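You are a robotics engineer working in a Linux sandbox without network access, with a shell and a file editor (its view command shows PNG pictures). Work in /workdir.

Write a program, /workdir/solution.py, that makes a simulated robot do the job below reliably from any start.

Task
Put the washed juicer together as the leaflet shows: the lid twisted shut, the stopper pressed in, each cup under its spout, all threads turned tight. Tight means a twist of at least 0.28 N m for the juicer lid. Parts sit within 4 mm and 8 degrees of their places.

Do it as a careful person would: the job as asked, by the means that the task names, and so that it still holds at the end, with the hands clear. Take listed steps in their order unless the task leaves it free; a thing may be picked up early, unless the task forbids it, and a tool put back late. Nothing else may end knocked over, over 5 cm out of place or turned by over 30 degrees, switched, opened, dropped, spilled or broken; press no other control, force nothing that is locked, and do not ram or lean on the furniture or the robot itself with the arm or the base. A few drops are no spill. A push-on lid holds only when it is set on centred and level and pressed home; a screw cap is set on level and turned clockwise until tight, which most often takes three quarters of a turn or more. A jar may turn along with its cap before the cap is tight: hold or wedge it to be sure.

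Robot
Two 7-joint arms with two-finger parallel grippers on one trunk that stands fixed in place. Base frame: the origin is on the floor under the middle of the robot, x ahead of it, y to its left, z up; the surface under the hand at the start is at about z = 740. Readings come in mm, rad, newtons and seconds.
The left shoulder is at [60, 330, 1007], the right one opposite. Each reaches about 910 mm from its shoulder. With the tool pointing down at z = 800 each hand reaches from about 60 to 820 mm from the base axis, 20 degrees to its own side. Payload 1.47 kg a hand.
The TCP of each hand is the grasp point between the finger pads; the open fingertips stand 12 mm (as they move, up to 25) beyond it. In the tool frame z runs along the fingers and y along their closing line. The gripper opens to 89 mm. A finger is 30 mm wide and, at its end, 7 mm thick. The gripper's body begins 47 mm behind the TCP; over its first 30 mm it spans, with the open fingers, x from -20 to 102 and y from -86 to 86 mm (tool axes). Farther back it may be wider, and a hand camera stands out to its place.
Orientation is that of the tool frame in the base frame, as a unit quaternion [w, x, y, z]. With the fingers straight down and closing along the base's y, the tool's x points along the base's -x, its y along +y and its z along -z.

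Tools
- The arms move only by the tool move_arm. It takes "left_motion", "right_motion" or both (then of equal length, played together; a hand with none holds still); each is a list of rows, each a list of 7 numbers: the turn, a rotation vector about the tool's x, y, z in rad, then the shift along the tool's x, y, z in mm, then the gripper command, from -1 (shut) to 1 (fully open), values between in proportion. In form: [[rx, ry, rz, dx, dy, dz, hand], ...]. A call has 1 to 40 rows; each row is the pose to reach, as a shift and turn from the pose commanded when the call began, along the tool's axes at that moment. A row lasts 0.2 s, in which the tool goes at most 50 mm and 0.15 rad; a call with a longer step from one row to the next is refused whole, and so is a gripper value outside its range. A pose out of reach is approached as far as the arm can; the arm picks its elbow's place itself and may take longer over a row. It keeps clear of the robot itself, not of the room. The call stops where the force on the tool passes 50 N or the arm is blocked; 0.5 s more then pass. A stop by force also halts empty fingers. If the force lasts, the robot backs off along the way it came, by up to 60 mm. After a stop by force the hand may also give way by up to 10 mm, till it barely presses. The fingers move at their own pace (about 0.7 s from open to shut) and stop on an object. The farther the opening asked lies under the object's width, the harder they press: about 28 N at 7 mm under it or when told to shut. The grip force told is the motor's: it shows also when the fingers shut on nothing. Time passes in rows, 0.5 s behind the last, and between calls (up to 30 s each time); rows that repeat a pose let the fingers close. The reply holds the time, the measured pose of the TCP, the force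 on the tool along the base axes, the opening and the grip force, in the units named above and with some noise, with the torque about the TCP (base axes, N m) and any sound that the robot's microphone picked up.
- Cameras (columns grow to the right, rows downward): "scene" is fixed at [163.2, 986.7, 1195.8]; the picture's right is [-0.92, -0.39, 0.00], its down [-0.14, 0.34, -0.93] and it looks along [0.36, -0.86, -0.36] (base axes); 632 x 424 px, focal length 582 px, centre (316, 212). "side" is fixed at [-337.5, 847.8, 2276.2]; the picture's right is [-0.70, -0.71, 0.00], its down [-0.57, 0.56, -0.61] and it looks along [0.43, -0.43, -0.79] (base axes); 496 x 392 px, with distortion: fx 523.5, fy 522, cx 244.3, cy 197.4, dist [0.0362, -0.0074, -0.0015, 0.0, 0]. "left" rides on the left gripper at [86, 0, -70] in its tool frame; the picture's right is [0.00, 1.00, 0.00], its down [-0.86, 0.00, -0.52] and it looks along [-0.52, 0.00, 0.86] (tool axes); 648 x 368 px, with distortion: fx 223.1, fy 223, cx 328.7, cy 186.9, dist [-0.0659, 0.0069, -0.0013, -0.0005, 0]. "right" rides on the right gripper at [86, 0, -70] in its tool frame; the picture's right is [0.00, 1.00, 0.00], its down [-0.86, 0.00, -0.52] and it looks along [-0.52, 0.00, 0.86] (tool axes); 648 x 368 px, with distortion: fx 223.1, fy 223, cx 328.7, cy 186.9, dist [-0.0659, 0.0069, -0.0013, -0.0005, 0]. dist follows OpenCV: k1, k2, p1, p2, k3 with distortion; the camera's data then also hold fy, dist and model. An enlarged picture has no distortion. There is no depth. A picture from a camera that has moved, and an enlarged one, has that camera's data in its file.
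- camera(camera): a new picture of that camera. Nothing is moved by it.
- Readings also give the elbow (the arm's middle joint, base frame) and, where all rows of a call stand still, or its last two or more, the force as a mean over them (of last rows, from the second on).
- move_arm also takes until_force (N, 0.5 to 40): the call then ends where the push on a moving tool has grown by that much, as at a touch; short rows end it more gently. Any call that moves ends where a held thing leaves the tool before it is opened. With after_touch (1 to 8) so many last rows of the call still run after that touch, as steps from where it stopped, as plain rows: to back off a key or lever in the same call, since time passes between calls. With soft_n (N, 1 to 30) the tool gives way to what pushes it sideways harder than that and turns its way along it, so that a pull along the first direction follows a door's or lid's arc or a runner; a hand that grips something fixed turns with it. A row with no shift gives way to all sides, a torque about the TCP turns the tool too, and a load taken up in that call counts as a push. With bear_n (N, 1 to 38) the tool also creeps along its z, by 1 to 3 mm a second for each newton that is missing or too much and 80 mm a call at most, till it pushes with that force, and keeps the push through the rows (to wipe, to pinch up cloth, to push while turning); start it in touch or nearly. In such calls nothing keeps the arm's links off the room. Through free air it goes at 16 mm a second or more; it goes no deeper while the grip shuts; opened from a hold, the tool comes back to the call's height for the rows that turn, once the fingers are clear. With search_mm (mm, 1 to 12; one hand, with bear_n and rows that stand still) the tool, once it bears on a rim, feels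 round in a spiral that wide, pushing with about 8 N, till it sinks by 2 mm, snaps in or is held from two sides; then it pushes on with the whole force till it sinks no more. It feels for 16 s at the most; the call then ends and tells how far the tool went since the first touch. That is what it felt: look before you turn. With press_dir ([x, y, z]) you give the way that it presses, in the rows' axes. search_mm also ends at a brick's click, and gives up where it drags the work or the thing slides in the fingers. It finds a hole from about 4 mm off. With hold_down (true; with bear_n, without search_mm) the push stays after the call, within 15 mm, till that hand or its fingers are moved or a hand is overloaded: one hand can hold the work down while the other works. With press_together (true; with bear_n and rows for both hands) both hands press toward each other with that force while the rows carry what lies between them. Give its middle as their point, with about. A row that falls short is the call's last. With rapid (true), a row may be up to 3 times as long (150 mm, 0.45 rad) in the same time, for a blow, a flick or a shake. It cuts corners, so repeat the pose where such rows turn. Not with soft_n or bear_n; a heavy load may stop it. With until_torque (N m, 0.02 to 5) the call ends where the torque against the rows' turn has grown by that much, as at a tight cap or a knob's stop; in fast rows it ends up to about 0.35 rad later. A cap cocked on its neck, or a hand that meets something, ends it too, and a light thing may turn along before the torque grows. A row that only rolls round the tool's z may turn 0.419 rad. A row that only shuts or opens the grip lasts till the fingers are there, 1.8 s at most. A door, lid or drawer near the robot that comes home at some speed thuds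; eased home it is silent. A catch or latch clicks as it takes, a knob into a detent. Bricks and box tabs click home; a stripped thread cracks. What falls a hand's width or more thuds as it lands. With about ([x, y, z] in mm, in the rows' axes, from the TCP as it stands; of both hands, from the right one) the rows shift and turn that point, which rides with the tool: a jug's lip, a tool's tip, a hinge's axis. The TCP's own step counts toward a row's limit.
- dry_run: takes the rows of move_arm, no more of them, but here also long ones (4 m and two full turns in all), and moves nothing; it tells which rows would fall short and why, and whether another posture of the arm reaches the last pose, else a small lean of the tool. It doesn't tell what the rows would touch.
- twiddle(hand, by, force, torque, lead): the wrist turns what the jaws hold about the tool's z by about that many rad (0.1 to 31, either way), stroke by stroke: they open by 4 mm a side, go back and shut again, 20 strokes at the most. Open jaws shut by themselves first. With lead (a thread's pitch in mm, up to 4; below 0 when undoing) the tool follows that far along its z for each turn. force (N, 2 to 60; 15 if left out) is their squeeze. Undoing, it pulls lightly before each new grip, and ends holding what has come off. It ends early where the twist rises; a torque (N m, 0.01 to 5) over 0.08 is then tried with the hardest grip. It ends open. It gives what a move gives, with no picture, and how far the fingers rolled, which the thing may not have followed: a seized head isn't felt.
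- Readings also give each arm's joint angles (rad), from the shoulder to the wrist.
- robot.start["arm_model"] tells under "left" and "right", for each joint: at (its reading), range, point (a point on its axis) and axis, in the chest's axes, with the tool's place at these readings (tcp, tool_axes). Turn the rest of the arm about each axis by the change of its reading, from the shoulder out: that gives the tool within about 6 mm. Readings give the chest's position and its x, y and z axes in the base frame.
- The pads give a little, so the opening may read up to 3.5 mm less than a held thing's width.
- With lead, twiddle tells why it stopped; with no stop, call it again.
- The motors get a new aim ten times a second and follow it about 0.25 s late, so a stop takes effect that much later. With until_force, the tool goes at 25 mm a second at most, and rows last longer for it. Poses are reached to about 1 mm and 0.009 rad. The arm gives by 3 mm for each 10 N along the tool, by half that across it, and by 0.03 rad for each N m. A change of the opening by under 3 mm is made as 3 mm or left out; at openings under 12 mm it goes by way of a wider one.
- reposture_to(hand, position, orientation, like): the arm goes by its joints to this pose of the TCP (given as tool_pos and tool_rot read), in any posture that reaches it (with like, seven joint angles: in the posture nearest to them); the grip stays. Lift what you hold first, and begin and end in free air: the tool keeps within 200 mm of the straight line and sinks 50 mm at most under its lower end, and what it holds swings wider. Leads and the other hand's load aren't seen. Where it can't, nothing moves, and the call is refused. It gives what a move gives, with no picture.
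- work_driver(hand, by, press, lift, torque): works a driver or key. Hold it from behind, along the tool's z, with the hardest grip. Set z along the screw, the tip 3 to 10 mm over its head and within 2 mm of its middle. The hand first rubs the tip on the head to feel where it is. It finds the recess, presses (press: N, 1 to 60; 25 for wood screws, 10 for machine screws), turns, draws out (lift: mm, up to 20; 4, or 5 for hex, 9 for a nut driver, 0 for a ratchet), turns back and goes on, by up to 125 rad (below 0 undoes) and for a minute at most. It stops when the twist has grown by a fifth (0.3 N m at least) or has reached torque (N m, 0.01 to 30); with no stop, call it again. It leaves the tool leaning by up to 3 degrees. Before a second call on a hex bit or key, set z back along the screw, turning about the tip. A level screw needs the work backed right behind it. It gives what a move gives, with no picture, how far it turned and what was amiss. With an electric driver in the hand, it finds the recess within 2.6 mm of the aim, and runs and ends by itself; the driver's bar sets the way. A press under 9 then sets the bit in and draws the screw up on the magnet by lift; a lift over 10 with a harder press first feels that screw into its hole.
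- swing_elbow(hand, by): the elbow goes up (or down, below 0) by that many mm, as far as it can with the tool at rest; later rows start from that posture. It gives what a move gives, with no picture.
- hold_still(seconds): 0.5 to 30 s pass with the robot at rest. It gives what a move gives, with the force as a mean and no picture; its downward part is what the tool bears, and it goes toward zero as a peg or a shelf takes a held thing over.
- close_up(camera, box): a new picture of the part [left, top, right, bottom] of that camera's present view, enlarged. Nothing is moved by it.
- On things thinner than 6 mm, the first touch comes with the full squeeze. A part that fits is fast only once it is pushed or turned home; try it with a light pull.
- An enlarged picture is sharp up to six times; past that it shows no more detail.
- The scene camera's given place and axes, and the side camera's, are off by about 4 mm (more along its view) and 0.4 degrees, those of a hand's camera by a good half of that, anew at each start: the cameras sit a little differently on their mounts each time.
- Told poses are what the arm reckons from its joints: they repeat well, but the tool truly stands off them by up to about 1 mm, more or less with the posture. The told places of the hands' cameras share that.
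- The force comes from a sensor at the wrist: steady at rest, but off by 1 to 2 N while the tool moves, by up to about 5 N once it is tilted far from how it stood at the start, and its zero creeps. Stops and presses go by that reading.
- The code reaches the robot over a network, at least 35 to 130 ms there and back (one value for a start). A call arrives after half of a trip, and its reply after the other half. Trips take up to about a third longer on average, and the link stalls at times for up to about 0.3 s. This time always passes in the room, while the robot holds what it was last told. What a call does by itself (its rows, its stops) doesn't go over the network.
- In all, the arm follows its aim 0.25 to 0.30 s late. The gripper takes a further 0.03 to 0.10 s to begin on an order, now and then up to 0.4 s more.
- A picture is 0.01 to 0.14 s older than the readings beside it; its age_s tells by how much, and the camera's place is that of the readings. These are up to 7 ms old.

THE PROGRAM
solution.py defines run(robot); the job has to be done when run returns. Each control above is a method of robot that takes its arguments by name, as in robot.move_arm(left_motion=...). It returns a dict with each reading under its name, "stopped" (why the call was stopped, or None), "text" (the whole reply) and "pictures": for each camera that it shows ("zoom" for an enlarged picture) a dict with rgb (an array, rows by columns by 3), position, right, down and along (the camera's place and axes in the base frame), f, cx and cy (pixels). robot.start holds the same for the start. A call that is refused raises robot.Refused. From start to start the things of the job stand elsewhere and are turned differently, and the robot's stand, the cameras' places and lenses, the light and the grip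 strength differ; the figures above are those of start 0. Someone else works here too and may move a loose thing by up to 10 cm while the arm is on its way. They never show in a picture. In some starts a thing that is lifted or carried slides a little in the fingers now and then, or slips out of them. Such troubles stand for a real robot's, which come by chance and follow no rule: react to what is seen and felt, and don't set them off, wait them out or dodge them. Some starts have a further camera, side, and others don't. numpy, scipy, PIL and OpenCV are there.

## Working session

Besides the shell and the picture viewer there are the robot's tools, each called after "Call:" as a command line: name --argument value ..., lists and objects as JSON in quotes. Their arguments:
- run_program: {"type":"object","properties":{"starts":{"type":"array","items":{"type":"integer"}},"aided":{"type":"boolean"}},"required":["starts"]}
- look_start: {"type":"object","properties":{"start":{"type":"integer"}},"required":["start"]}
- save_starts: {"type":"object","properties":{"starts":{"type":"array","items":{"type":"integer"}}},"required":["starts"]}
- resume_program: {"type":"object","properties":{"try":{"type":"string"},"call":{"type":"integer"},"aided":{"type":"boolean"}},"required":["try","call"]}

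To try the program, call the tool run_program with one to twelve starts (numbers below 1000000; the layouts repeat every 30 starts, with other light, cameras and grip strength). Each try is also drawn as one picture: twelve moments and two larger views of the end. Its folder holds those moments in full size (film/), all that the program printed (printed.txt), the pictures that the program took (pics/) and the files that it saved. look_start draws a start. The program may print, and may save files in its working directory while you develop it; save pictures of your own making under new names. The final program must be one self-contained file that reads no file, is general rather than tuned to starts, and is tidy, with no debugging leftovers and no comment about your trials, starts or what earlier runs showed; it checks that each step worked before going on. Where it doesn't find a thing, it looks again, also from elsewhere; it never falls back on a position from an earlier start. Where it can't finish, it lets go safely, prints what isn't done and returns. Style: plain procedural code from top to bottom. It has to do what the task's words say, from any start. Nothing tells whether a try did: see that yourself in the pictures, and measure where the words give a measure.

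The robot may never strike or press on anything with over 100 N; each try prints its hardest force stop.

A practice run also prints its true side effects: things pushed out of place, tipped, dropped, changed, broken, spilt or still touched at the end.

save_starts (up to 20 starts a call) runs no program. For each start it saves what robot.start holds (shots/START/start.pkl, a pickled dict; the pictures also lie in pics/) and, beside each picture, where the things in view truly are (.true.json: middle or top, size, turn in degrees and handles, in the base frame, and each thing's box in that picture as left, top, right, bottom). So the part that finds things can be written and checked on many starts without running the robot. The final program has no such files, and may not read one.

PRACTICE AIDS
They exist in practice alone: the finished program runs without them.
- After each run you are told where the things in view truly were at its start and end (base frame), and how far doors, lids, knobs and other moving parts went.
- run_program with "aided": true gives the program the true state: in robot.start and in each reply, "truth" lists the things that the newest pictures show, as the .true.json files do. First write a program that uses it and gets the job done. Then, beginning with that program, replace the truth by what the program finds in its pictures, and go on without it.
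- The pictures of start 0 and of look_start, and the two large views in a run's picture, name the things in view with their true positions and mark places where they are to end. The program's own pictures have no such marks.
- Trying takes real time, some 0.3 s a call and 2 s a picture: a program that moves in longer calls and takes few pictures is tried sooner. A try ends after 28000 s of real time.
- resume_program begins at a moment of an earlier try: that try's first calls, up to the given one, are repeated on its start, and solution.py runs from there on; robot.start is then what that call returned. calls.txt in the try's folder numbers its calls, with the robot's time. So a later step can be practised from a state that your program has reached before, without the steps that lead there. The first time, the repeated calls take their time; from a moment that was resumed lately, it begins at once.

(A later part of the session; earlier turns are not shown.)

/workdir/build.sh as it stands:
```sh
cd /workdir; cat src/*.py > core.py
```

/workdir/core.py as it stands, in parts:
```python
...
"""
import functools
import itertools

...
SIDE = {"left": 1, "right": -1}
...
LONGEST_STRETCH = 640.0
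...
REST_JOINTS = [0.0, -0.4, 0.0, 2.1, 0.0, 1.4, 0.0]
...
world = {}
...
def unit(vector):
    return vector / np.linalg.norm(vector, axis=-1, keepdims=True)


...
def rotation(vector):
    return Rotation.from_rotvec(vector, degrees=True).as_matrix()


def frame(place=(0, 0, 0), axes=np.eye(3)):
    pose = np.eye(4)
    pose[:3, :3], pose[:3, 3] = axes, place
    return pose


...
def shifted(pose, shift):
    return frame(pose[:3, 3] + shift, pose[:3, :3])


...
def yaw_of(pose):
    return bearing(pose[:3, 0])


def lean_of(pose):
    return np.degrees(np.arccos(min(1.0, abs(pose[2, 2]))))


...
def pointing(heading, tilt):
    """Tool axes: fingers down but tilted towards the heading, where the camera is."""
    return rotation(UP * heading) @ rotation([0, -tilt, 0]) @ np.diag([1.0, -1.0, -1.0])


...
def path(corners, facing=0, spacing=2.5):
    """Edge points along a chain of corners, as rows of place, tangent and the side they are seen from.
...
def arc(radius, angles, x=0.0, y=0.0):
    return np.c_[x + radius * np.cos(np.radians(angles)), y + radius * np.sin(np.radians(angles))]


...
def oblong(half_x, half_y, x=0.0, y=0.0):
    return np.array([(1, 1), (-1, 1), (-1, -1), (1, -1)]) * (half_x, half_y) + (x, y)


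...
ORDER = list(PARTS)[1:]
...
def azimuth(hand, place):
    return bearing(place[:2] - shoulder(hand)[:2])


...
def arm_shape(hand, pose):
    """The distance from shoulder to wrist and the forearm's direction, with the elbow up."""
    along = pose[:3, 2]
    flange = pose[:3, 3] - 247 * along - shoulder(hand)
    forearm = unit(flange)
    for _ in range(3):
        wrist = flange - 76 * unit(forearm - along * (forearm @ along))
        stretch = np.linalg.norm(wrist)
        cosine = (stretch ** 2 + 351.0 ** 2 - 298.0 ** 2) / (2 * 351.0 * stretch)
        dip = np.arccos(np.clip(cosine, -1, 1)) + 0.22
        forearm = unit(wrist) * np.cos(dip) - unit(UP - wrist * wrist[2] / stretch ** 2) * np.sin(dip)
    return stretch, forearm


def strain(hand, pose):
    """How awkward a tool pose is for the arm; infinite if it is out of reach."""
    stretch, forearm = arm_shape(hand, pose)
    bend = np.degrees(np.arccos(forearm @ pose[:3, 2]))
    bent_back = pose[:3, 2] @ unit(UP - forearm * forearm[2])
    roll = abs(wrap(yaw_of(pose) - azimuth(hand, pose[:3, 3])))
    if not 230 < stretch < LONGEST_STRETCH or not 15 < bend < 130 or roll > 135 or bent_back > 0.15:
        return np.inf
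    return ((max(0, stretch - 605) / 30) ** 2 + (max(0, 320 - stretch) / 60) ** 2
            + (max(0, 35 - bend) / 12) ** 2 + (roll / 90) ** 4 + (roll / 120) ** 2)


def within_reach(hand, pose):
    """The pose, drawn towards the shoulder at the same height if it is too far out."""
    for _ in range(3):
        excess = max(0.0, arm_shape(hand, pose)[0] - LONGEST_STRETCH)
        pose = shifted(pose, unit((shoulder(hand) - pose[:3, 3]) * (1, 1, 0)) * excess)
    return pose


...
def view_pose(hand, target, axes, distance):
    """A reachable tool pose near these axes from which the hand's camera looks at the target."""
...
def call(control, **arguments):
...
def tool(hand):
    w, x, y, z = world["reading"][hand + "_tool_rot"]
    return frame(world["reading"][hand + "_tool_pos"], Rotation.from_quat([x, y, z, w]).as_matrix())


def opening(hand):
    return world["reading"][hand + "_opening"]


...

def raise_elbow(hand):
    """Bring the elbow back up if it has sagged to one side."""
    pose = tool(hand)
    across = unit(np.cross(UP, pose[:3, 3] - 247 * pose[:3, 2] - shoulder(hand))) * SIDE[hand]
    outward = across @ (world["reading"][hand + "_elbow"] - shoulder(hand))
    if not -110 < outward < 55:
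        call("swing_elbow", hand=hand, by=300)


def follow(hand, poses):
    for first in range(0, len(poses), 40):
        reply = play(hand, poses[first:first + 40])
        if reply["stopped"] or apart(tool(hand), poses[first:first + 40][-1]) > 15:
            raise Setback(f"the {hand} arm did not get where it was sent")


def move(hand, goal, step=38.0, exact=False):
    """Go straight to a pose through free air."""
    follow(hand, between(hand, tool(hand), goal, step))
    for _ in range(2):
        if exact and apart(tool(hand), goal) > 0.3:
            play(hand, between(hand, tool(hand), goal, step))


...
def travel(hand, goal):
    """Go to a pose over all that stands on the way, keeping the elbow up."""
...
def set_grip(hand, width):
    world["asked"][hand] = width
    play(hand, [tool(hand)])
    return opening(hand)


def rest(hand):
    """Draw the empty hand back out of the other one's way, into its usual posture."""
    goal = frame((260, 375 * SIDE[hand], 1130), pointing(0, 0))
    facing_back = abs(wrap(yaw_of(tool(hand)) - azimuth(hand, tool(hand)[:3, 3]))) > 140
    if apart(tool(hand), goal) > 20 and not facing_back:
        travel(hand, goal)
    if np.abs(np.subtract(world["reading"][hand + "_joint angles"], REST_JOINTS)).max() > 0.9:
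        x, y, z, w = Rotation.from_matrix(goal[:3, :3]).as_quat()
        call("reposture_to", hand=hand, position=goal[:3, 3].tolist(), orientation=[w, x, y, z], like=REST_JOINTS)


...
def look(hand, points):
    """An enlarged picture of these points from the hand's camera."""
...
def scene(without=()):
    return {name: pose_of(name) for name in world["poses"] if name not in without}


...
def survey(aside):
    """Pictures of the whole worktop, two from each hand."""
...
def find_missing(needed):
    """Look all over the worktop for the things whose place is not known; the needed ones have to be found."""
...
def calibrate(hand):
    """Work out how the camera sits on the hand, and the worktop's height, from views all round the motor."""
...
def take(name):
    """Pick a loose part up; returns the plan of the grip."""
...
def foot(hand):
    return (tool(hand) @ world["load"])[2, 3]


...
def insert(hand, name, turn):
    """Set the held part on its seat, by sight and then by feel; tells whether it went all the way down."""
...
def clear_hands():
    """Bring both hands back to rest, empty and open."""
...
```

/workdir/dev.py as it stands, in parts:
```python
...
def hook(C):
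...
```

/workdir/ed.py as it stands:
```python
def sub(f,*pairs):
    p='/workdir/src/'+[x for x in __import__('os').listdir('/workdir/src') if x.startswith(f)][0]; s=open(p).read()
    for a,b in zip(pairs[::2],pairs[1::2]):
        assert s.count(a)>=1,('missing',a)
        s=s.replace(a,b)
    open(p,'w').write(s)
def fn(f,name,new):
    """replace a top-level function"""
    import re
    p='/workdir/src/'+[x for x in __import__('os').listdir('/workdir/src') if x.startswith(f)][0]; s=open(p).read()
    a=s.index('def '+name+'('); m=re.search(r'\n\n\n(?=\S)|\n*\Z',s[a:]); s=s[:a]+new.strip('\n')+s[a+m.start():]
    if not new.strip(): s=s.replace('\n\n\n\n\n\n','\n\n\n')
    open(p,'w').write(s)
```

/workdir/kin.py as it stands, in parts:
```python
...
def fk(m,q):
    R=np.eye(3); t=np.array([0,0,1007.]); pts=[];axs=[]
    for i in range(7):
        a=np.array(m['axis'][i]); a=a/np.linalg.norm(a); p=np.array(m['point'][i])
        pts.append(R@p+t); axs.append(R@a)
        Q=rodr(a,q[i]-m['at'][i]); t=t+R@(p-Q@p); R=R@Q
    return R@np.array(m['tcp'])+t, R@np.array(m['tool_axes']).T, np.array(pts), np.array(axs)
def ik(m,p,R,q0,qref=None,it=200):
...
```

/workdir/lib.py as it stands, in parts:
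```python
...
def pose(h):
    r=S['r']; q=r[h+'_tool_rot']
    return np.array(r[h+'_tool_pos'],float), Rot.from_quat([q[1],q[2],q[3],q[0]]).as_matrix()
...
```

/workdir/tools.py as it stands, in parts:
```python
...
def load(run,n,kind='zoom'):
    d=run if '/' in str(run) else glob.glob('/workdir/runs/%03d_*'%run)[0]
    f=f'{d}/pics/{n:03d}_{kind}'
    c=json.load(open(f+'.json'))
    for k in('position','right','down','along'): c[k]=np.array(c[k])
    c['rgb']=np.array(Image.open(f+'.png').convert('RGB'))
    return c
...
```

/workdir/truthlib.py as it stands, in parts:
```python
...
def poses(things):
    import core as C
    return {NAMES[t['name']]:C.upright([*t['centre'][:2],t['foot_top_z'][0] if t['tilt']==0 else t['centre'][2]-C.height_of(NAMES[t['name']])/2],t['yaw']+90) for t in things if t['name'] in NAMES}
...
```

```bash
cd /workdir; cat > t10.py <<'EOF'
from kin import *
import core as C
np.set_printoptions(precision=2,suppress=True,linewidth=150)
st=pickle.load(open('shots/0/start.pkl','rb')); m=st['arm_model']['right']
for q0 in ([0.81,0.28,-0.1,1.86,0.04,0.82,-0.03],[0.74,-0.28,-0.14,2.27,-0.06,1.05,0.16],[0.61,-0.76,-0.21,2.37,-0.16,1.47,0.26],[0.7,0.0,-0.1,2.1,0,0.9,0],[0.8,-0.5,0,2.7,0,0.3,0],[0.8,0.5,0,1.5,0,0.6,0]):
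    q0=np.array(q0); x,X,pts,_=fk(m,q0)
    T=C.frame(x,X); s,f=C.arm_shape('right',T)
    along=T[:3,2]; wrist=x-247*along-76*C.unit(f-along*(f@along)); elbow=wrist-351*C.unit(f)
    for d in (0.4,0.8):
        like=q0+np.array([-d,0,d,0,0,0,0]); q,e1,e2=ik(m,x,X,q0,like)
        dev=[fk(m,q0+(q-q0)*t)[0]-x for t in (0.5,)]
        print(q0[:2],d,q,'dev',dev[0],'elbow',pts[3],'->',fk(m,q)[2][3],'model elbow',elbow)
EOF
python t10.py
```

```text
[0.81 0.28] 0.4 [ 0.47  0.29  0.27  1.86 -0.1   0.82  0.07] dev [-0.47 -0.35 -2.61] elbow [ 154.17 -238.63 1274.15] -> [ 170.99 -257.64 1273.52] model elbow [ 184.32 -221.23 1343.73]
[0.81 0.28] 0.8 [ 0.17  0.33  0.61  1.85 -0.26  0.84  0.17] dev [ -2.38  -1.16 -10.86] elbow [ 154.17 -238.63 1274.15] -> [ 189.4  -277.38 1269.83] model elbow [ 184.32 -221.23 1343.73]
[ 0.74 -0.28] 0.4 [ 0.36 -0.28  0.21  2.27  0.06  1.05  0.06] dev [-0.17 -0.09  1.91] elbow [  41.98 -356.33 1302.92] -> [  25.4  -331.14 1302.62] model elbow [  55.12 -333.33 1376.93]
[ 0.74 -0.28] 0.8 [-0.   -0.33  0.53  2.27  0.18  1.06 -0.04] dev [-0.96 -0.18  8.04] elbow [  41.98 -356.33 1302.92] -> [   9.17 -303.15 1299.04] model elbow [  55.12 -333.33 1376.93]
[ 0.61 -0.76] 0.4 [ 0.27 -0.74  0.01  2.37  0.    1.45  0.07] dev [-1.28 -0.39  1.78] elbow [ -68.72 -433.28 1254.7 ] -> [ -92.74 -371.55 1259.06] model elbow [ -94.83 -376.45 1336.61]
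[ 0.61 -0.76] 0.8 [-0.06 -0.76  0.23  2.37  0.16  1.47 -0.11] dev [-5.01 -1.43  6.74] elbow [ -68.72 -433.28 1254.7 ] -> [-104.9  -308.52 1253.85] model elbow [ -94.83 -376.45 1336.61]
[0.7 0. ] 0.4 [ 0.3 -0.   0.3  2.1  0.   0.9 -0. ] dev [-0. -0.  0.] elbow [ 103.26 -300.37 1299.98] -> [ 103.24 -300.35 1299.98] model elbow [ 129.24 -282.6  1370.77]
[0.7 0. ] 0.8 [-0.1 -0.   0.7  2.1  0.   0.9 -0. ] dev [-0.    0.    0.01] elbow [ 103.26 -300.37 1299.98] -> [ 103.23 -300.32 1299.99] model elbow [ 129.24 -282.6  1370.77]
[ 0.8 -0.5] 0.4 [ 0.64 -0.51  0.18  2.7   0.23  0.31 -0.16] dev [ 0.07 -0.06  0.73] elbow [  -5.83 -397.73 1289.26] -> [ -22.92 -380.59 1288.34] model elbow [  20.97 -370.29 1356.69]
[ 0.8 -0.5] 0.8 [ 0.47 -0.52  0.37  2.68  0.46  0.34 -0.34] dev [ 0.55 -0.73  3.22] elbow [  -5.83 -397.73 1289.26] -> [ -41.75 -360.47 1285.04] model elbow [  20.97 -370.29 1356.69]
[0.8 0.5] 0.4 [ 0.58  0.52  0.28  1.5  -0.23  0.61  0.13] dev [-0.47  0.01 -3.  ] elbow [ 189.89 -196.2  1238.98] -> [ 210.16 -215.15 1236.89] model elbow [ 206.73 -178.85 1312.54]
[0.8 0.5] 0.8 [ 0.38  0.56  0.54  1.48 -0.44  0.65  0.26] dev [ -2.84   0.79 -11.69] elbow [ 189.89 -196.2  1238.98] -> [ 230.3  -232.6  1230.83] model elbow [ 206.73 -178.85 1312.54]
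```

```bash
cd /workdir; cat > e2.py <<'EOF'
from ed import *
sub('a','import functools\n','import contextlib\nimport functools\n')
sub('c','''    """The distance from shoulder to wrist and the forearm's direction, with the elbow up."""''','''    """The wrist's place from the shoulder and the forearm's direction, with the elbow up."""''',
'    return stretch, forearm\n','    return wrist, forearm\n',
'''    stretch, forearm = arm_shape(hand, pose)
''','''    wrist, forearm = arm_shape(hand, pose)
    stretch = np.linalg.norm(wrist)
''','max(0.0, arm_shape(hand, pose)[0] - LONGEST_STRETCH)','max(0.0, np.linalg.norm(arm_shape(hand, pose)[0]) - LONGEST_STRETCH)')
sub('d','''def follow(hand, poses):''','''def reposture(hand, pose, joints):
    x, y, z, w = Rotation.from_matrix(pose[:3, :3]).as_quat()
    call("reposture_to", hand=hand, position=pose[:3, 3].tolist(), orientation=[w, x, y, z], like=list(joints))


def tuck_elbow(hand, goal):
    """Turn the upper arm in ahead of a pose that draws the elbow back, lest it swing out against the wall."""
    wrist, forearm = arm_shape(hand, goal)
    behind = 20 - (wrist - 351 * forearm) @ unit(wrist * (1, 1, 0))
    joints = np.array(world["reading"][hand + "_joint angles"])
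    inward = -SIDE[hand] * np.arctan(np.tan(joints[0]))
    if inward > 0 and behind * np.sin(inward) > 35:
        joints[[0, 2]] += np.array([1, -1]) * SIDE[hand] * min(inward, 0.6)
        with contextlib.suppress(Setback):
            reposture(hand, tool(hand), joints.tolist())


def follow(hand, poses):''',
'''                    raise_elbow(hand)
''','''                    raise_elbow(hand)
                tuck_elbow(hand, poses[done:done + 5][-1])
''',
'''        x, y, z, w = Rotation.from_matrix(goal[:3, :3]).as_quat()
        call("reposture_to", hand=hand, position=goal[:3, 3].tolist(), orientation=[w, x, y, z], like=REST_JOINTS)
''','''        reposture(hand, goal, REST_JOINTS)
''','like=list(joints))','like=joints)')
EOF
python e2.py; sh build.sh; python -c "import core"; grep -n "arm_shape" src/*.py
cat > dropdata.py <<'EOF'
"""dev: lift each part, let it fall, keep pictures"""
import core as C, dev, numpy as np, pickle, traceback, sys, truthlib
def run(robot):
    S,save=dev.hook(C); W=C.world
    rng=np.random.default_rng(int(robot.start['pictures']['left']['rgb'].sum()))
    falls=[]
    def do_part(name):
        try:
            C.clear_hands()
            if not W['poses']: C.find_missing(['motor'])
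            for h in C.HANDS:
                if h not in W['heights']: C.calibrate(h)
            S['cur']=name
            plan=C.take(name); h=plan['hand']; T=C.tool(h); src=W['poses'][name]
            tilt=rng.choice([0,6,12,20]); a=rng.uniform(0,360)
            G=C.shifted(T,C.UP*(rng.uniform(830,900)-C.foot(h))); G[:3,:3]=C.rotation(np.r_[C.arc(tilt,a)[0],0])@G[:3,:3]
            C.move(h,C.within_reach(h,G)); ft=C.foot(h); W['holding'][h]=None
            C.set_grip(h,C.opening(h)+10); C.call('hold_still',seconds=2.0)
            del W['poses'][name]
            tgt=src[:3,3]+C.UP*25; ids=[]
            for aside,tl in((0,30),(40,10)):
                C.travel(h,C.view_pose(h,tgt,C.pointing(C.azimuth(h,tgt)+aside,tl),270))
                ids.append(C.look(h,[(*c,tgt[2]) for c in C.oblong(130,130,*tgt[:2])])['id'])
            t=[t for t in S['raw'] if truthlib.NAMES.get(t['name'])==name]
            print(name,'release tilt',tilt,'foot %.0f'%ft,'->',[(np.array(x['centre'])-[*src[:2,3],744],'tilt',x['tilt']) for x in t])
            falls.append(dict(name=name,ids=ids,src=src,truth=t))
        except C.Setback as e: print(name,e)
        return True
    C.do_part=do_part
    C.ORDER[:]=['pusher','hopper','lid','auger','strainer','cage','gate','stopper','seal','bowl','white cup','black cup']
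    try:
        C.run(robot); ids=[v['id'] for v in C.survey(0)]
        pickle.dump(dict(falls=falls,survey=ids,poses=W['poses']),open('falls.pkl','wb'))
    except Exception: traceback.print_exc(file=sys.stdout)
    finally: S['say']('end',S['elbow']); save()
EOF
cat > solution.py <<'EOF'
import sys; sys.path.insert(0,'/workdir')
from dropdata import run
EOF
```

```text
src/c_plan.py:36:def arm_shape(hand, pose):
src/c_plan.py:52:    wrist, forearm = arm_shape(hand, pose)
src/c_plan.py:66:        excess = max(0.0, np.linalg.norm(arm_shape(hand, pose)[0]) - LONGEST_STRETCH)
src/d_move.py:64:    wrist, forearm = arm_shape(hand, goal)
```

Call:
run_program --starts '[0,22,12,16]' --aided true

```text
start 0: the program ran to its end; ended at 541 s after 418 calls; force stops 0; side effects: juicer bowl was dropped, not set down; juicer strainer was dropped, not set down; juicer auger was dropped, not set down; picture: runs/024_start0/film.png
truly, at the start (base frame, mm): juicer motor middle [506.0, 110.0, 825.0], turned -96.0 degrees; black pulp cup middle [330.0, 325.0, 794.0], turned -90.0 degrees; white juice cup middle [336.0, -300.0, 794.0], turned -90.0 degrees; juicing bowl middle [542.0, 417.0, 777.0], turned -90.0 degrees; orange shaft seal middle [456.0, -105.0, 748.0], turned -90.0 degrees; white wiper cage middle [558.0, -132.0, 776.0], turned -90.0 degrees; juicer strainer middle [561.0, -280.0, 782.0], turned -90.0 degrees; brown auger middle [428.0, 347.0, 784.0], turned -90.0 degrees; black hopper middle [355.0, -130.0, 765.0], turned -90.0 degrees; red pusher middle [440.0, -300.0, 790.0], turned -90.0 degrees; orange pulp gate middle [413.0, -227.0, 762.0], turned -90.0 degrees; juicer lid middle [360.0, 480.0, 798.0], turned -90.0 degrees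; orange juice stopper middle [446.0, -170.0, 757.0], turned -90.0 degrees; blue tray middle [450.0, 417.0, 746.0], turned -90.0 degrees; green tray middle [458.0, -205.0, 748.0], turned -90.0 degrees
truly, at the end (base frame, mm): juicer motor middle [506.0, 110.0, 825.0], turned -96.0 degrees; black pulp cup middle [330.0, 326.0, 794.0], turned -90.0 degrees; white juice cup middle [341.0, -311.0, 794.0], turned -85.0 degrees; juicing bowl middle [515.0, 454.0, 779.0], turned -88.0 degrees; orange shaft seal middle [455.0, -105.0, 748.0], turned -97.0 degrees; white wiper cage middle [565.0, -159.0, 776.0], turned -83.0 degrees; juicer strainer middle [561.0, -295.0, 782.0], turned -90.0 degrees; brown auger middle [428.0, 422.0, 767.0], turned 152.0 degrees; black hopper middle [365.0, -132.0, 777.0], turned -110.0 degrees; red pusher middle [364.0, -265.0, 765.0], turned -130.0 degrees; orange pulp gate middle [386.0, -218.0, 756.0], turned 133.0 degrees; juicer lid middle [360.0, 480.0, 798.0], turned -89.0 degrees; orange juice stopper middle [461.0, -201.0, 757.0], turned 127.0 degrees; tea towel middle [50.0, -575.0, 999.0], its own corners [[266.0, -569.0, 847.0], [-153.0, -563.0, 833.0], [-162.0, -582.0, 852.0], [245.0, -591.0, 835.0]], 6% lying open; blue tray middle [450.0, 417.0, 746.0], turned -90.0 degrees
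pusher release tilt 20 foot 888 -> [(array([-73.5,  38.6,  21. ]), 'tilt', 85)]
hopper release tilt 12 foot 850 -> [(array([10.1, -2.3, 33. ]), 'tilt', 61)]
lid release tilt 0 foot 834 -> [(array([-0.3, -1.7, 54. ]), 'tilt', 0)]
auger release tilt 12 foot 885 -> [(array([ 4.4, 76.4, 23. ]), 'tilt', 85)]
strainer release tilt 6 foot 888 -> [(array([ -0. , -15.6,  38. ]), 'tilt', 0)]
cage release tilt 6 foot 830 -> [(array([  7.8, -26.5,  32. ]), 'tilt', 0)]
gate release tilt 12 foot 881 -> [(array([-28.4,   9.6,  12. ]), 'tilt', 110)]
stopper release tilt 6 foot 833 -> [(array([ 14.6, -30.9,  13. ]), 'tilt', 180)]
seal release tilt 0 foot 841 -> [(array([-0.7,  0.5,  4. ]), 'tilt', 0)]
bowl release tilt 20 foot 893 -> [(array([-27.7,  35.5,  35. ]), 'tilt', 2)]
white cup release tilt 12 foot 834 -> [(array([  4.8, -10.1,  50. ]), 'tilt', 0)]
black cup release tilt 0 foot 835 -> [(array([-0.2,  0.5, 50. ]), 'tilt', 0)]
Not done: pusher, hopper, lid, auger, strainer, cage, gate, stopper, seal, bowl, white cup, black cup

start 22: the program ran to its end; ended at 217 s after 169 calls; force stops 0; side effects: tea towel is still touched; picture: runs/024_start22/film.png
truly, at the start (base frame, mm): juicer motor middle [492.0, 162.0, 825.0], turned -86.0 degrees; black pulp cup middle [338.0, 383.0, 794.0], turned -90.0 degrees; white juice cup middle [336.0, -250.0, 794.0], turned -90.0 degrees; juicing bowl middle [550.0, 475.0, 777.0], turned -90.0 degrees; orange shaft seal middle [456.0, -55.0, 748.0], turned -90.0 degrees; white wiper cage middle [558.0, -82.0, 776.0], turned -90.0 degrees; juicer strainer middle [561.0, -230.0, 782.0], turned -90.0 degrees; brown auger middle [436.0, 405.0, 784.0], turned -90.0 degrees; black hopper middle [355.0, -80.0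, 765.0], turned -90.0 degrees; red pusher middle [440.0, -250.0, 790.0], turned -90.0 degrees; orange pulp gate middle [413.0, -177.0, 762.0], turned -90.0 degrees; juicer lid middle [368.0, 538.0, 798.0], turned -90.0 degrees; orange juice stopper middle [446.0, -120.0, 757.0], turned -90.0 degrees; green tray middle [458.0, -155.0, 748.0], turned -90.0 degrees
truly, at the end (base frame, mm): juicer motor middle [492.0, 162.0, 825.0], turned -86.0 degrees; black pulp cup middle [338.0, 383.0, 794.0], turned -90.0 degrees; white juice cup middle [336.0, -250.0, 794.0], turned -90.0 degrees; juicing bowl middle [550.0, 475.0, 777.0], turned -90.0 degrees; orange shaft seal middle [456.0, -55.0, 748.0], turned -90.0 degrees; white wiper cage middle [558.0, -82.0, 776.0], turned -90.0 degrees; juicer strainer middle [561.0, -230.0, 782.0], turned -90.0 degrees; brown auger middle [436.0, 405.0, 784.0], turned -90.0 degrees; black hopper middle [352.0, -90.0, 777.0], turned -104.0 degrees; red pusher middle [378.0, -192.0, 765.0], turned -131.0 degrees; orange pulp gate middle [413.0, -177.0, 762.0], turned -90.0 degrees; juicer lid middle [368.0, 538.0, 798.0], turned -90.0 degrees; orange juice stopper middle [446.0, -120.0, 757.0], turned -90.0 degrees; tea towel middle [42.0, -525.0, 999.0], its own corners [[274.0, -516.0, 846.0], [-158.0, -513.0, 818.0], [-184.0, -531.0, 863.0], [238.0, -542.0, 836.0]], 7% lying open; green tray middle [458.0, -155.0, 748.0], turned -90.0 degrees; blue tray middle [458.0, 475.0, 746.0], turned -90.0 degrees
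pusher release tilt 20 foot 877 -> [(array([-60.9,  58.4,  21. ]), 'tilt', 85)]
hopper release tilt 12 foot 892 -> [(array([-2.3, -9.2, 33. ]), 'tilt', 61)]
lid the right arm did not get where it was sent
auger the right arm did not get where it was sent
strainer the right arm did not get where it was sent
cage the right arm did not get where it was sent
gate the right arm did not get where it was sent
stopper the right arm did not get where it was sent
seal the right arm did not get where it was sent
bowl the right arm did not get where it was sent
white cup the right arm did not get where it was sent
black cup the right arm did not get where it was sent
clearing the hands: the right arm did not get where it was sent
clearing the hands: the right arm did not get where it was sent
Not done: pusher, hopper, lid, auger, strainer, cage, gate, stopper, seal, bowl, white cup, black cup
Traceback (most recent call last):
  File "/workdir/dropdata.py", line 32, in run
    C.run(robot); ids=[v['id'] for v in C.survey(0)]
                                        ~~~~~~~~^^^
  File "/workdir/core.py", line 891, in survey
    travel(hand, frame((x, y, 1130), pointing(0, 30)))
    ~~~~~~^^^^^^^^^^^^^^^^^^^^^^^^^^^^^^^^^^^^^^^^^^^^
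  File "/workdir/core.py", line 581, in travel
    follow(hand, poses[done:done + 5])
    ~~~~~~^^^^^^^^^^^^^^^^^^^^^^^^^^^^
  File "/workdir/core.py", line 539, in follow
    raise Setback(f"the {hand} arm did not get where it was sent")
core.Setback: the right arm did not get where it was sent

start 12: the program ran to its end; ended at 500 s after 388 calls; force stops 0; side effects: juicer pulp cup on the floor; juicer pulp cup was dropped, not set down; juicer lid was dropped, not set down; picture: runs/024_start12/film.png
truly, at the start (base frame, mm): juicer motor middle [546.0, -30.0, 825.0], turned -89.0 degrees; black pulp cup middle [388.0, 183.0, 794.0], turned -90.0 degrees; white juice cup middle [387.0, -443.0, 794.0], turned -93.0 degrees; juicing bowl middle [600.0, 275.0, 777.0], turned -90.0 degrees; orange shaft seal middle [517.0, -254.0, 748.0], turned -93.0 degrees; white wiper cage middle [617.0, -287.0, 776.0], turned -93.0 degrees; juicer strainer middle [613.0, -434.0, 782.0], turned -93.0 degrees; brown auger middle [486.0, 205.0, 784.0], turned -90.0 degrees; black hopper middle [415.0, -274.0, 765.0], turned -93.0 degrees; red pusher middle [491.0, -448.0, 790.0], turned -93.0 degrees; orange pulp gate middle [468.0, -374.0, 762.0], turned -93.0 degrees; juicer lid middle [418.0, 338.0, 798.0], turned -90.0 degrees; orange juice stopper middle [504.0, -319.0, 757.0], turned -93.0 degrees; green tray middle [514.0, -354.0, 748.0], turned -93.0 degrees; blue tray middle [508.0, 275.0, 746.0], turned -90.0 degrees; tea towel middle [100.0, -725.0, 999.0], its own corners [[315.0, -719.0, 847.0], [-103.0, -713.0, 833.0], [-112.0, -732.0, 852.0], [295.0, -741.0, 835.0]], 6% lying open
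truly, at the end (base frame, mm): juicer motor middle [546.0, -30.0, 825.0], turned -89.0 degrees; black pulp cup middle [641.0, 1247.0, 29.0], turned 54.0 degrees; white juice cup middle [388.0, -444.0, 794.0], turned -94.0 degrees; juicing bowl middle [598.0, 303.0, 779.0], turned -89.0 degrees; orange shaft seal middle [517.0, -255.0, 748.0], turned -93.0 degrees; white wiper cage middle [561.0, -229.0, 785.0], turned -97.0 degrees; juicer strainer middle [609.0, -454.0, 782.0], turned -92.0 degrees; brown auger middle [407.0, 204.0, 767.0], turned -1.0 degrees; black hopper middle [393.0, -234.0, 770.0], turned -84.0 degrees; red pusher middle [599.0, -610.0, 761.0], turned 166.0 degrees; orange pulp gate middle [429.0, -358.0, 757.0], turned -106.0 degrees; juicer lid middle [417.0, 351.0, 802.0], turned -90.0 degrees; orange juice stopper middle [511.0, -345.0, 755.0], turned 175.0 degrees; tea towel middle [100.0, -725.0, 999.0], its own corners [[315.0, -719.0, 847.0], [-103.0, -713.0, 833.0], [-112.0, -732.0, 852.0], [295.0, -741.0, 835.0]], 6% lying open
pusher release tilt 12 foot 891 -> [(array([ 107.9, -161.5,   17. ]), 'tilt', 85)]
hopper release tilt 12 foot 863 -> [(array([-21.1,  40.6,  26. ]), 'tilt', 11)]
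lid release tilt 12 foot 861 -> [(array([-0.4, 13.2, 58. ]), 'tilt', 4)]
auger release tilt 12 foot 837 -> [(array([-51.3, -40.7,  26. ]), 'tilt', 80)]
strainer release tilt 0 foot 833 -> [(array([ -3.9, -19.8,  38. ]), 'tilt', 0)]
cage release tilt 20 foot 896 -> [(array([-64.9,  58.9,  41. ]), 'tilt', 3)]
gate release tilt 6 foot 867 -> [(array([-38.8,  16.2,  13. ]), 'tilt', 90)]
stopper release tilt 12 foot 862 -> [(array([  7.2, -26.2,  11. ]), 'tilt', 90)]
seal the seal is not where it was
bowl release tilt 12 foot 848 -> [(array([-1.6, 28.4, 35. ]), 'tilt', 2)]
white cup release tilt 0 foot 847 -> [(array([ 0.7, -0.7, 50. ]), 'tilt', 0)]
black cup release tilt 0 foot 862 -> [(array([ 171.5,  926.9, -715. ]), 'tilt', 90)]
Not done: pusher, hopper, lid, auger, strainer, cage, gate, stopper, seal, bowl, white cup, black cup

start 16: the program ran to its end; ended at 520 s after 405 calls; force stops 0; side effects: juicer juice cup was dropped, not set down; juicer bowl was dropped, not set down; juicer auger was dropped, not set down; juicer lid was dropped, not set down; picture: runs/024_start16/film.png
truly, at the start (base frame, mm): juicer motor middle [546.0, 99.0, 825.0], turned -86.0 degrees; black pulp cup middle [388.0, 333.0, 794.0], turned -90.0 degrees; white juice cup middle [386.0, -300.0, 794.0], turned -90.0 degrees; juicing bowl middle [600.0, 425.0, 777.0], turned -90.0 degrees; orange shaft seal middle [506.0, -105.0, 748.0], turned -90.0 degrees; white wiper cage middle [608.0, -132.0, 776.0], turned -90.0 degrees; juicer strainer middle [611.0, -280.0, 782.0], turned -90.0 degrees; brown auger middle [486.0, 355.0, 784.0], turned -90.0 degrees; black hopper middle [405.0, -130.0, 765.0], turned -90.0 degrees; red pusher middle [490.0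, -300.0, 790.0], turned -90.0 degrees; orange pulp gate middle [463.0, -227.0, 762.0], turned -90.0 degrees; juicer lid middle [418.0, 488.0, 798.0], turned -90.0 degrees; orange juice stopper middle [496.0, -170.0, 757.0], turned -90.0 degrees; green tray middle [508.0, -205.0, 748.0], turned -90.0 degrees; blue tray middle [508.0, 425.0, 746.0], turned -90.0 degrees
truly, at the end (base frame, mm): juicer motor middle [546.0, 99.0, 825.0], turned -86.0 degrees; black pulp cup middle [407.0, 250.0, 775.0], turned 164.0 degrees; white juice cup middle [412.0, -302.0, 794.0], turned -93.0 degrees; juicing bowl middle [616.0, 421.0, 781.0], turned -88.0 degrees; orange shaft seal middle [499.0, -110.0, 748.0], turned -98.0 degrees; white wiper cage middle [615.0, -157.0, 776.0], turned -85.0 degrees; juicer strainer middle [637.0, -282.0, 786.0], turned -72.0 degrees; brown auger middle [419.0, 389.0, 767.0], turned -113.0 degrees; black hopper middle [376.0, -88.0, 770.0], turned -95.0 degrees; red pusher middle [531.0, -238.0, 765.0], turned -17.0 degrees; orange pulp gate middle [465.0, -263.0, 750.0], turned -83.0 degrees; juicer lid middle [421.0, 482.0, 798.0], turned -90.0 degrees; orange juice stopper middle [444.0, -180.0, 755.0], turned -59.0 degrees; tea towel middle [100.0, -575.0, 999.0], its own corners [[316.0, -569.0, 847.0], [-103.0, -563.0, 833.0], [-112.0, -582.0, 852.0], [295.0, -591.0, 835.0]], 6% lying open
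pusher release tilt 20 foot 883 -> [(array([65.7, 49.7, 21. ]), 'tilt', 85)]
hopper release tilt 0 foot 899 -> [(array([-29.7,  41.8,  26. ]), 'tilt', 12)]
lid release tilt 6 foot 882 -> [(array([ 4.5, -7.4, 54. ]), 'tilt', 0)]
auger release tilt 20 foot 899 -> [(array([-73.5,  23.7,  24. ]), 'tilt', 87)]
strainer release tilt 20 foot 856 -> [(array([26.3, -2.7, 41. ]), 'tilt', 69)]
cage release tilt 0 foot 866 -> [(array([  6.7, -25.8,  32. ]), 'tilt', 0)]
gate release tilt 12 foot 898 -> [(array([  1. , -36.1,   6. ]), 'tilt', 90)]
stopper release tilt 12 foot 834 -> [(array([-53.3, -10.4,  11. ]), 'tilt', 90)]
seal release tilt 12 foot 890 -> [(array([-7.3, -5.3,  4. ]), 'tilt', 0)]
bowl release tilt 20 foot 900 -> [(array([16.4, -4.6, 37. ]), 'tilt', 4)]
white cup release tilt 20 foot 894 -> [(array([25.1, -2. , 50. ]), 'tilt', 0)]
black cup release tilt 6 foot 848 -> [(array([ 18.5, -83.1,  31. ]), 'tilt', 98)]
Not done: pusher, hopper, lid, auger, strainer, cage, gate, stopper, seal, bowl, white cup, black cup
```

```bash
cd /workdir; grep -n "leant\|blocked\|end" runs/024_start22/dev.txt | cut -c1-260 | head -8; tail -1 runs/024_start0/dev.txt;  tail -1 runs/024_start12/dev.txt;  tail -1 runs/024_start16/dev.txt; sed -n '92,128p' runs/024_start22/calls.txt | awk '{printf "%s %s; ",$1,$4}'; python - <<'EOF'
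import json,glob
o=[]
for s in range(30):
    for f in glob.glob(f'shots/{s}/pics/*scene.true.json'):
        T=json.load(open(f)); T=T if isinstance(T,list) else T.get('things',T)
        o.append((s,[t['centre'][:2] for t in T if 'green' in t['name']]))
print(o)
EOF
```

```text
20:[120] follow<travel<rest right {} tcp 1032.2 F [-0.2 -0.1  0.3] Tz 0.02 op 14.0 the right forearm leant on something, up to 14 N / stopped in row 3 (right hand): the arm was blocked; the commanded pose is now the measured one
21:[121] set_grip<clear_hands<do_part left {} tcp 1130.4 F [-0.1  0.1  0.1] Tz 0.01 op 88.8 the right forearm leant on something, up to 7 N
22:[124] follow<travel<rest right {} tcp 1037.9 F [ 0.3 -0.3  0.2] Tz 0.02 op 14.0 the right forearm leant on something, up to 24 N / stopped in row 2 (right hand): the arm was blocked; the commanded pose is now the measured one
23:[128] follow<travel<rest right {} tcp 1054.5 F [0.3 0.1 0.4] Tz 0.01 op 14.0 the right forearm leant on something, up to 33 N / stopped in row 3 (right hand): the arm was blocked (forearm on something outside); the commanded pose is now the measured one
24:[132] follow<travel<rest right {} tcp 1071.3 F [-0.1  0.   0.3] Tz 0.01 op 14.0 the right forearm leant on something, up to 47 N / stopped in row 3 (right hand): the arm was blocked (forearm on something outside); the commanded pose is now the measured one
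25:[133] set_grip<clear_hands<do_part left {} tcp 1130.5 F [0.  0.3 0. ] Tz 0.01 op 88.8 the right forearm leant on something, up to 35 N
26:[136] follow<travel<rest right {} tcp 1074.8 F [ 0.  -0.3  0.6] Tz 0.01 op 14.0 the right forearm leant on something, up to 154 N / stopped in row 2 (right hand): the arm was blocked (forearm on something outside); the commanded pose is now the measured one
27:[137] set_grip<clear_hands<do_part left {} tcp 1130.4 F [ 0.   0.2 -0.1] Tz 0.01 op 88.8 the right forearm leant on something, up to 62 N
[418] end {'left': (433.1, 279), 'right': (376.1, 351)}
[388] end {'left': (460.1, 43), 'right': (396.0, 276)}
[405] end {'left': (453.0, 254), 'right': (373.8, 401)}
92 swing_elbow; 93 move_arm; 94 move_arm; 95 close_up; 96 move_arm; 97 move_arm; 98 move_arm; 99 move_arm; 100 move_arm; 101 move_arm; 102 move_arm; 103 move_arm; 104 hold_still; 105 move_arm; 106 swing_elbow; 107 reposture_to; 108 move_arm; 109 close_up; 110 swing_elbow; 111 move_arm; 112 swing_elbow; 113 move_arm; 114 close_up; 115 move_arm; 116 reposture_to; 117 move_arm; 118 swing_elbow; 119 reposture_to; 120 move_arm; 121 move_arm; 122 swing_elbow; 123 reposture_to; 124 move_arm; 125 move_arm; 126 swing_elbow; 127 reposture_to; 128 move_arm; [(0, [[458.0, -205.0]]), (1, [[608.0, -305.0]]), (2, [[508.0, -205.0]]), (3, [[508.0, -255.0]]), (4, [[558.0, -255.0]]), (5, [[608.0, -205.0]]), (6, [[608.0, -205.0]]), (7, [[608.0, -305.0]]), (8, [[508.0, -205.0]]), (9, [[508.0, -305.0]]), (10, [[608.0, -205.0]]), (11, [[608.0, -205.0]]), (12, [[514.0, -354.0]]), (13, [[558.0, -305.0]]), (14, [[508.0, -255.0]]), (15, [[558.0, -255.0]]), (16, [[508.0, -205.0]]), (17, [[608.0, -255.0]]), (18, []), (19, [[508.0, -205.0]]), (20, [[563.0, -214.0]]), (21, [[562.0, -211.0]]), (22, [[458.0, -155.0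]]), (23, [[558.0, -255.0]]), (24, [[508.0, -355.0]]), (25, [[558.0, -305.0]]), (26, [[508.0, -205.0]]), (27, [[608.0, -305.0]]), (28, [[608.0, -155.0]]), (29, [[508.0, -255.0]])]
```

```bash
cd /workdir; cat > solution.py <<'EOF'
import sys; sys.path.insert(0,'/workdir')
import core as C, numpy as np
np.set_printoptions(precision=2,suppress=True,linewidth=200)
def run(robot):
    W=C.world; W.clear()
    r=robot.hold_still(seconds=0.5)
    W.update(robot=robot,reading=r,table=740,poses={},fitted={},pressing={},snapped=False,holding=dict.fromkeys(C.HANDS),asked={h:r[h+'_opening'] for h in C.HANDS})
    c0=C.call
    def show(control,r,k={}): print(control,np.array(k.get('like',[])),np.array(r['right_tool_pos']),'yaw %.0f lean %.0f'%(C.yaw_of(C.tool('right')),C.lean_of(C.tool('right'))),np.array(r['right_joint angles']),np.array(r['right_elbow']),r['stopped'],[l[:100] for l in r['text'].split('\n') if any(w in l for w in('reach','leant','block','stopped'))])
    def call(control,**k):
        r=c0(control,**k); show(control,r,k); return r
    C.call=call; show('start',r)
    try: C.rest('right')
    except C.Setback as e: print(e)
EOF
python -c "
import pickle,numpy as np
st=pickle.load(open('/workdir/shots/0/start.pkl','rb'))
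for h in('left','right'): print(h,st['arm_model'][h])"
```

```text
left {'at': [0.66951, -0.34435, -0.2693, 2.13977, -0.09268, 1.33518, -2.70352], 'range': [[-3.05433, 3.05433], [-2.02458, 2.05949], [-3.05433, 3.05433], [-0.05236, 3.15905], [-3.05433, 3.05433], [-1.65806, 3.10669], [-3.05433, 3.05433]], 'point': [[60.0, 330.0, 0.0], [60.0, 330.0, 0.0], [-17.6, 391.4, 275.8], [28.4, 372.8, 292.9], [349.6, 230.7, 288.2], [349.6, 230.7, 288.2], [418.5, 198.6, 191.2]], 'axis': [[0.0, 0.0, -1.0], [0.6206, 0.7842, 0.0], [0.2648, -0.2095, -0.9413], [0.4018, 0.9113, -0.0898], [-0.8812, 0.4115, 0.2329], [0.4232, 0.9061, 0.0002], [-0.0006, 0.0001, 1.0]], 'slides': [False, False, False, False, False, False, False], 'tcp': [418.6, 198.5, 41.4], 'tool_axes': [[-1.0, -0.0012, -0.0006], [-0.0012, 1.0, -0.0001], [0.0006, -0.0001, -1.0]]}
right {'at': [1.12574, -0.60423, -0.43703, 2.05163, -0.24365, 1.64672, -2.40245], 'range': [[-3.05433, 3.05433], [-2.02458, 2.05949], [-3.05433, 3.05433], [-0.05236, 3.15905], [-3.05433, 3.05433], [-1.65806, 3.10669], [-3.05433, 3.05433]], 'point': [[60.0, -330.0, 0.0], [60.0, -330.0, 0.0], [-11.7, -480.3, 241.1], [25.2, -454.5, 268.1], [285.8, -241.9, 369.1], [285.8, -241.9, 369.1], [342.0, -190.6, 272.1]], 'axis': [[0.0, 0.0, 1.0], [-0.9026, 0.4305, 0.0], [-0.2446, -0.5128, 0.8229], [-0.6678, 0.7044, 0.2405], [0.7364, 0.6723, 0.0758], [-0.6742, 0.7385, -0.0001], [0.0, -0.0001, -1.0]], 'slides': [False, False, False, False, False, False, False], 'tcp': [342.0, -190.7, 122.3], 'tool_axes': [[-1.0, -0.0007, 0.0], [-0.0007, 1.0, -0.0001], [0.0, -0.0001, -1.0]]}
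```

Call:
resume_program --try "runs/024_start22" --call 114

```text
start 22: the program ran to its end; ended at 170 s after 6 calls; force stops 0; side effects: none; picture: runs/025_start22/film.png
truly, at the start (base frame, mm): juicer motor middle [492.0, 162.0, 825.0], turned -86.0 degrees; black pulp cup middle [338.0, 383.0, 794.0], turned -90.0 degrees; white juice cup middle [336.0, -250.0, 794.0], turned -90.0 degrees; juicing bowl middle [550.0, 475.0, 777.0], turned -90.0 degrees; orange shaft seal middle [456.0, -55.0, 748.0], turned -90.0 degrees; white wiper cage middle [558.0, -82.0, 776.0], turned -90.0 degrees; juicer strainer middle [561.0, -230.0, 782.0], turned -90.0 degrees; brown auger middle [436.0, 405.0, 784.0], turned -90.0 degrees; black hopper middle [355.0, -80.0, 765.0], turned -90.0 degrees; red pusher middle [440.0, -250.0, 790.0], turned -90.0 degrees; orange pulp gate middle [413.0, -177.0, 762.0], turned -90.0 degrees; juicer lid middle [368.0, 538.0, 798.0], turned -90.0 degrees; orange juice stopper middle [446.0, -120.0, 757.0], turned -90.0 degrees; green tray middle [458.0, -155.0, 748.0], turned -90.0 degrees
truly, at the end (base frame, mm): juicer motor middle [492.0, 162.0, 825.0], turned -86.0 degrees; black pulp cup middle [338.0, 383.0, 794.0], turned -90.0 degrees; white juice cup middle [336.0, -250.0, 794.0], turned -90.0 degrees; juicing bowl middle [550.0, 475.0, 777.0], turned -90.0 degrees; orange shaft seal middle [456.0, -55.0, 748.0], turned -90.0 degrees; white wiper cage middle [558.0, -82.0, 776.0], turned -90.0 degrees; juicer strainer middle [561.0, -230.0, 782.0], turned -90.0 degrees; brown auger middle [436.0, 405.0, 784.0], turned -90.0 degrees; black hopper middle [352.0, -90.0, 777.0],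 turned -104.0 degrees; red pusher middle [378.0, -192.0, 765.0], turned -131.0 degrees; orange pulp gate middle [413.0, -177.0, 762.0], turned -90.0 degrees; juicer lid middle [368.0, 538.0, 798.0], turned -90.0 degrees; orange juice stopper middle [446.0, -120.0, 757.0], turned -90.0 degrees; green tray middle [458.0, -155.0, 748.0], turned -90.0 degrees; tea towel middle [50.0, -525.0, 999.0], its own corners [[266.0, -519.0, 847.0], [-153.0, -513.0, 833.0], [-162.0, -532.0, 852.0], [245.0, -541.0, 835.0]], 6% lying open; blue tray middle [458.0, 475.0, 746.0], turned -90.0 degrees
start [] [358.2 -56.  938.3] yaw 80 lean 10 [-2.01  0.3   2.72  2.45 -0.02  0.83 -0.67] [  62.2 -377.1 1300.9] None []
reposture_to [-2.61  0.3   3.32  2.45 -0.02  0.83 -0.67] [358.4 -56.4 938.7] yaw 80 lean 10 [-2.23  0.28  2.94  2.45  0.07  0.83 -0.74] [  48.9 -362.  1303. ] None []
move_arm [] [ 320.2 -178.1 1011.4] yaw 49 lean 7 [-2.12  0.78  2.74  2.54 -0.27  1.24 -0.07] [ -12.8 -487.1 1249.2] None []
swing_elbow [] [ 320.3 -178.3 1011.6] yaw 49 lean 6 [-2.24  0.75  2.83  2.54 -0.2   1.23 -0.14] [ -27.9 -468.1 1255. ] None ['right hand out of reach, approached as far as the arm can: row 1']
reposture_to [-2.84  0.75  3.43  2.54 -0.2   1.23 -0.14] [ 320.2 -178.5 1011.6] yaw 49 lean 6 [-2.15  0.77  2.77  2.54 -0.25  1.24 -0.09] [ -17.  -482.  1250.9] None []
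move_arm [] [ 306.7 -221.3 1037.7] yaw 39 lean 5 [-2.29  0.86  2.84  2.51 -0.24  1.39 -0.  ] [ -53.  -483.1 1236. ] stopped in row 4 (right hand): the arm was blocked (forearm on something outside); the commanded pose is now the measured one ['the right forearm leant on something, up to 56 N', 'stopped in row 4 (right hand): the arm was blocked (forearm on something outside); the commanded pos']
the right arm did not get where it was sent
```

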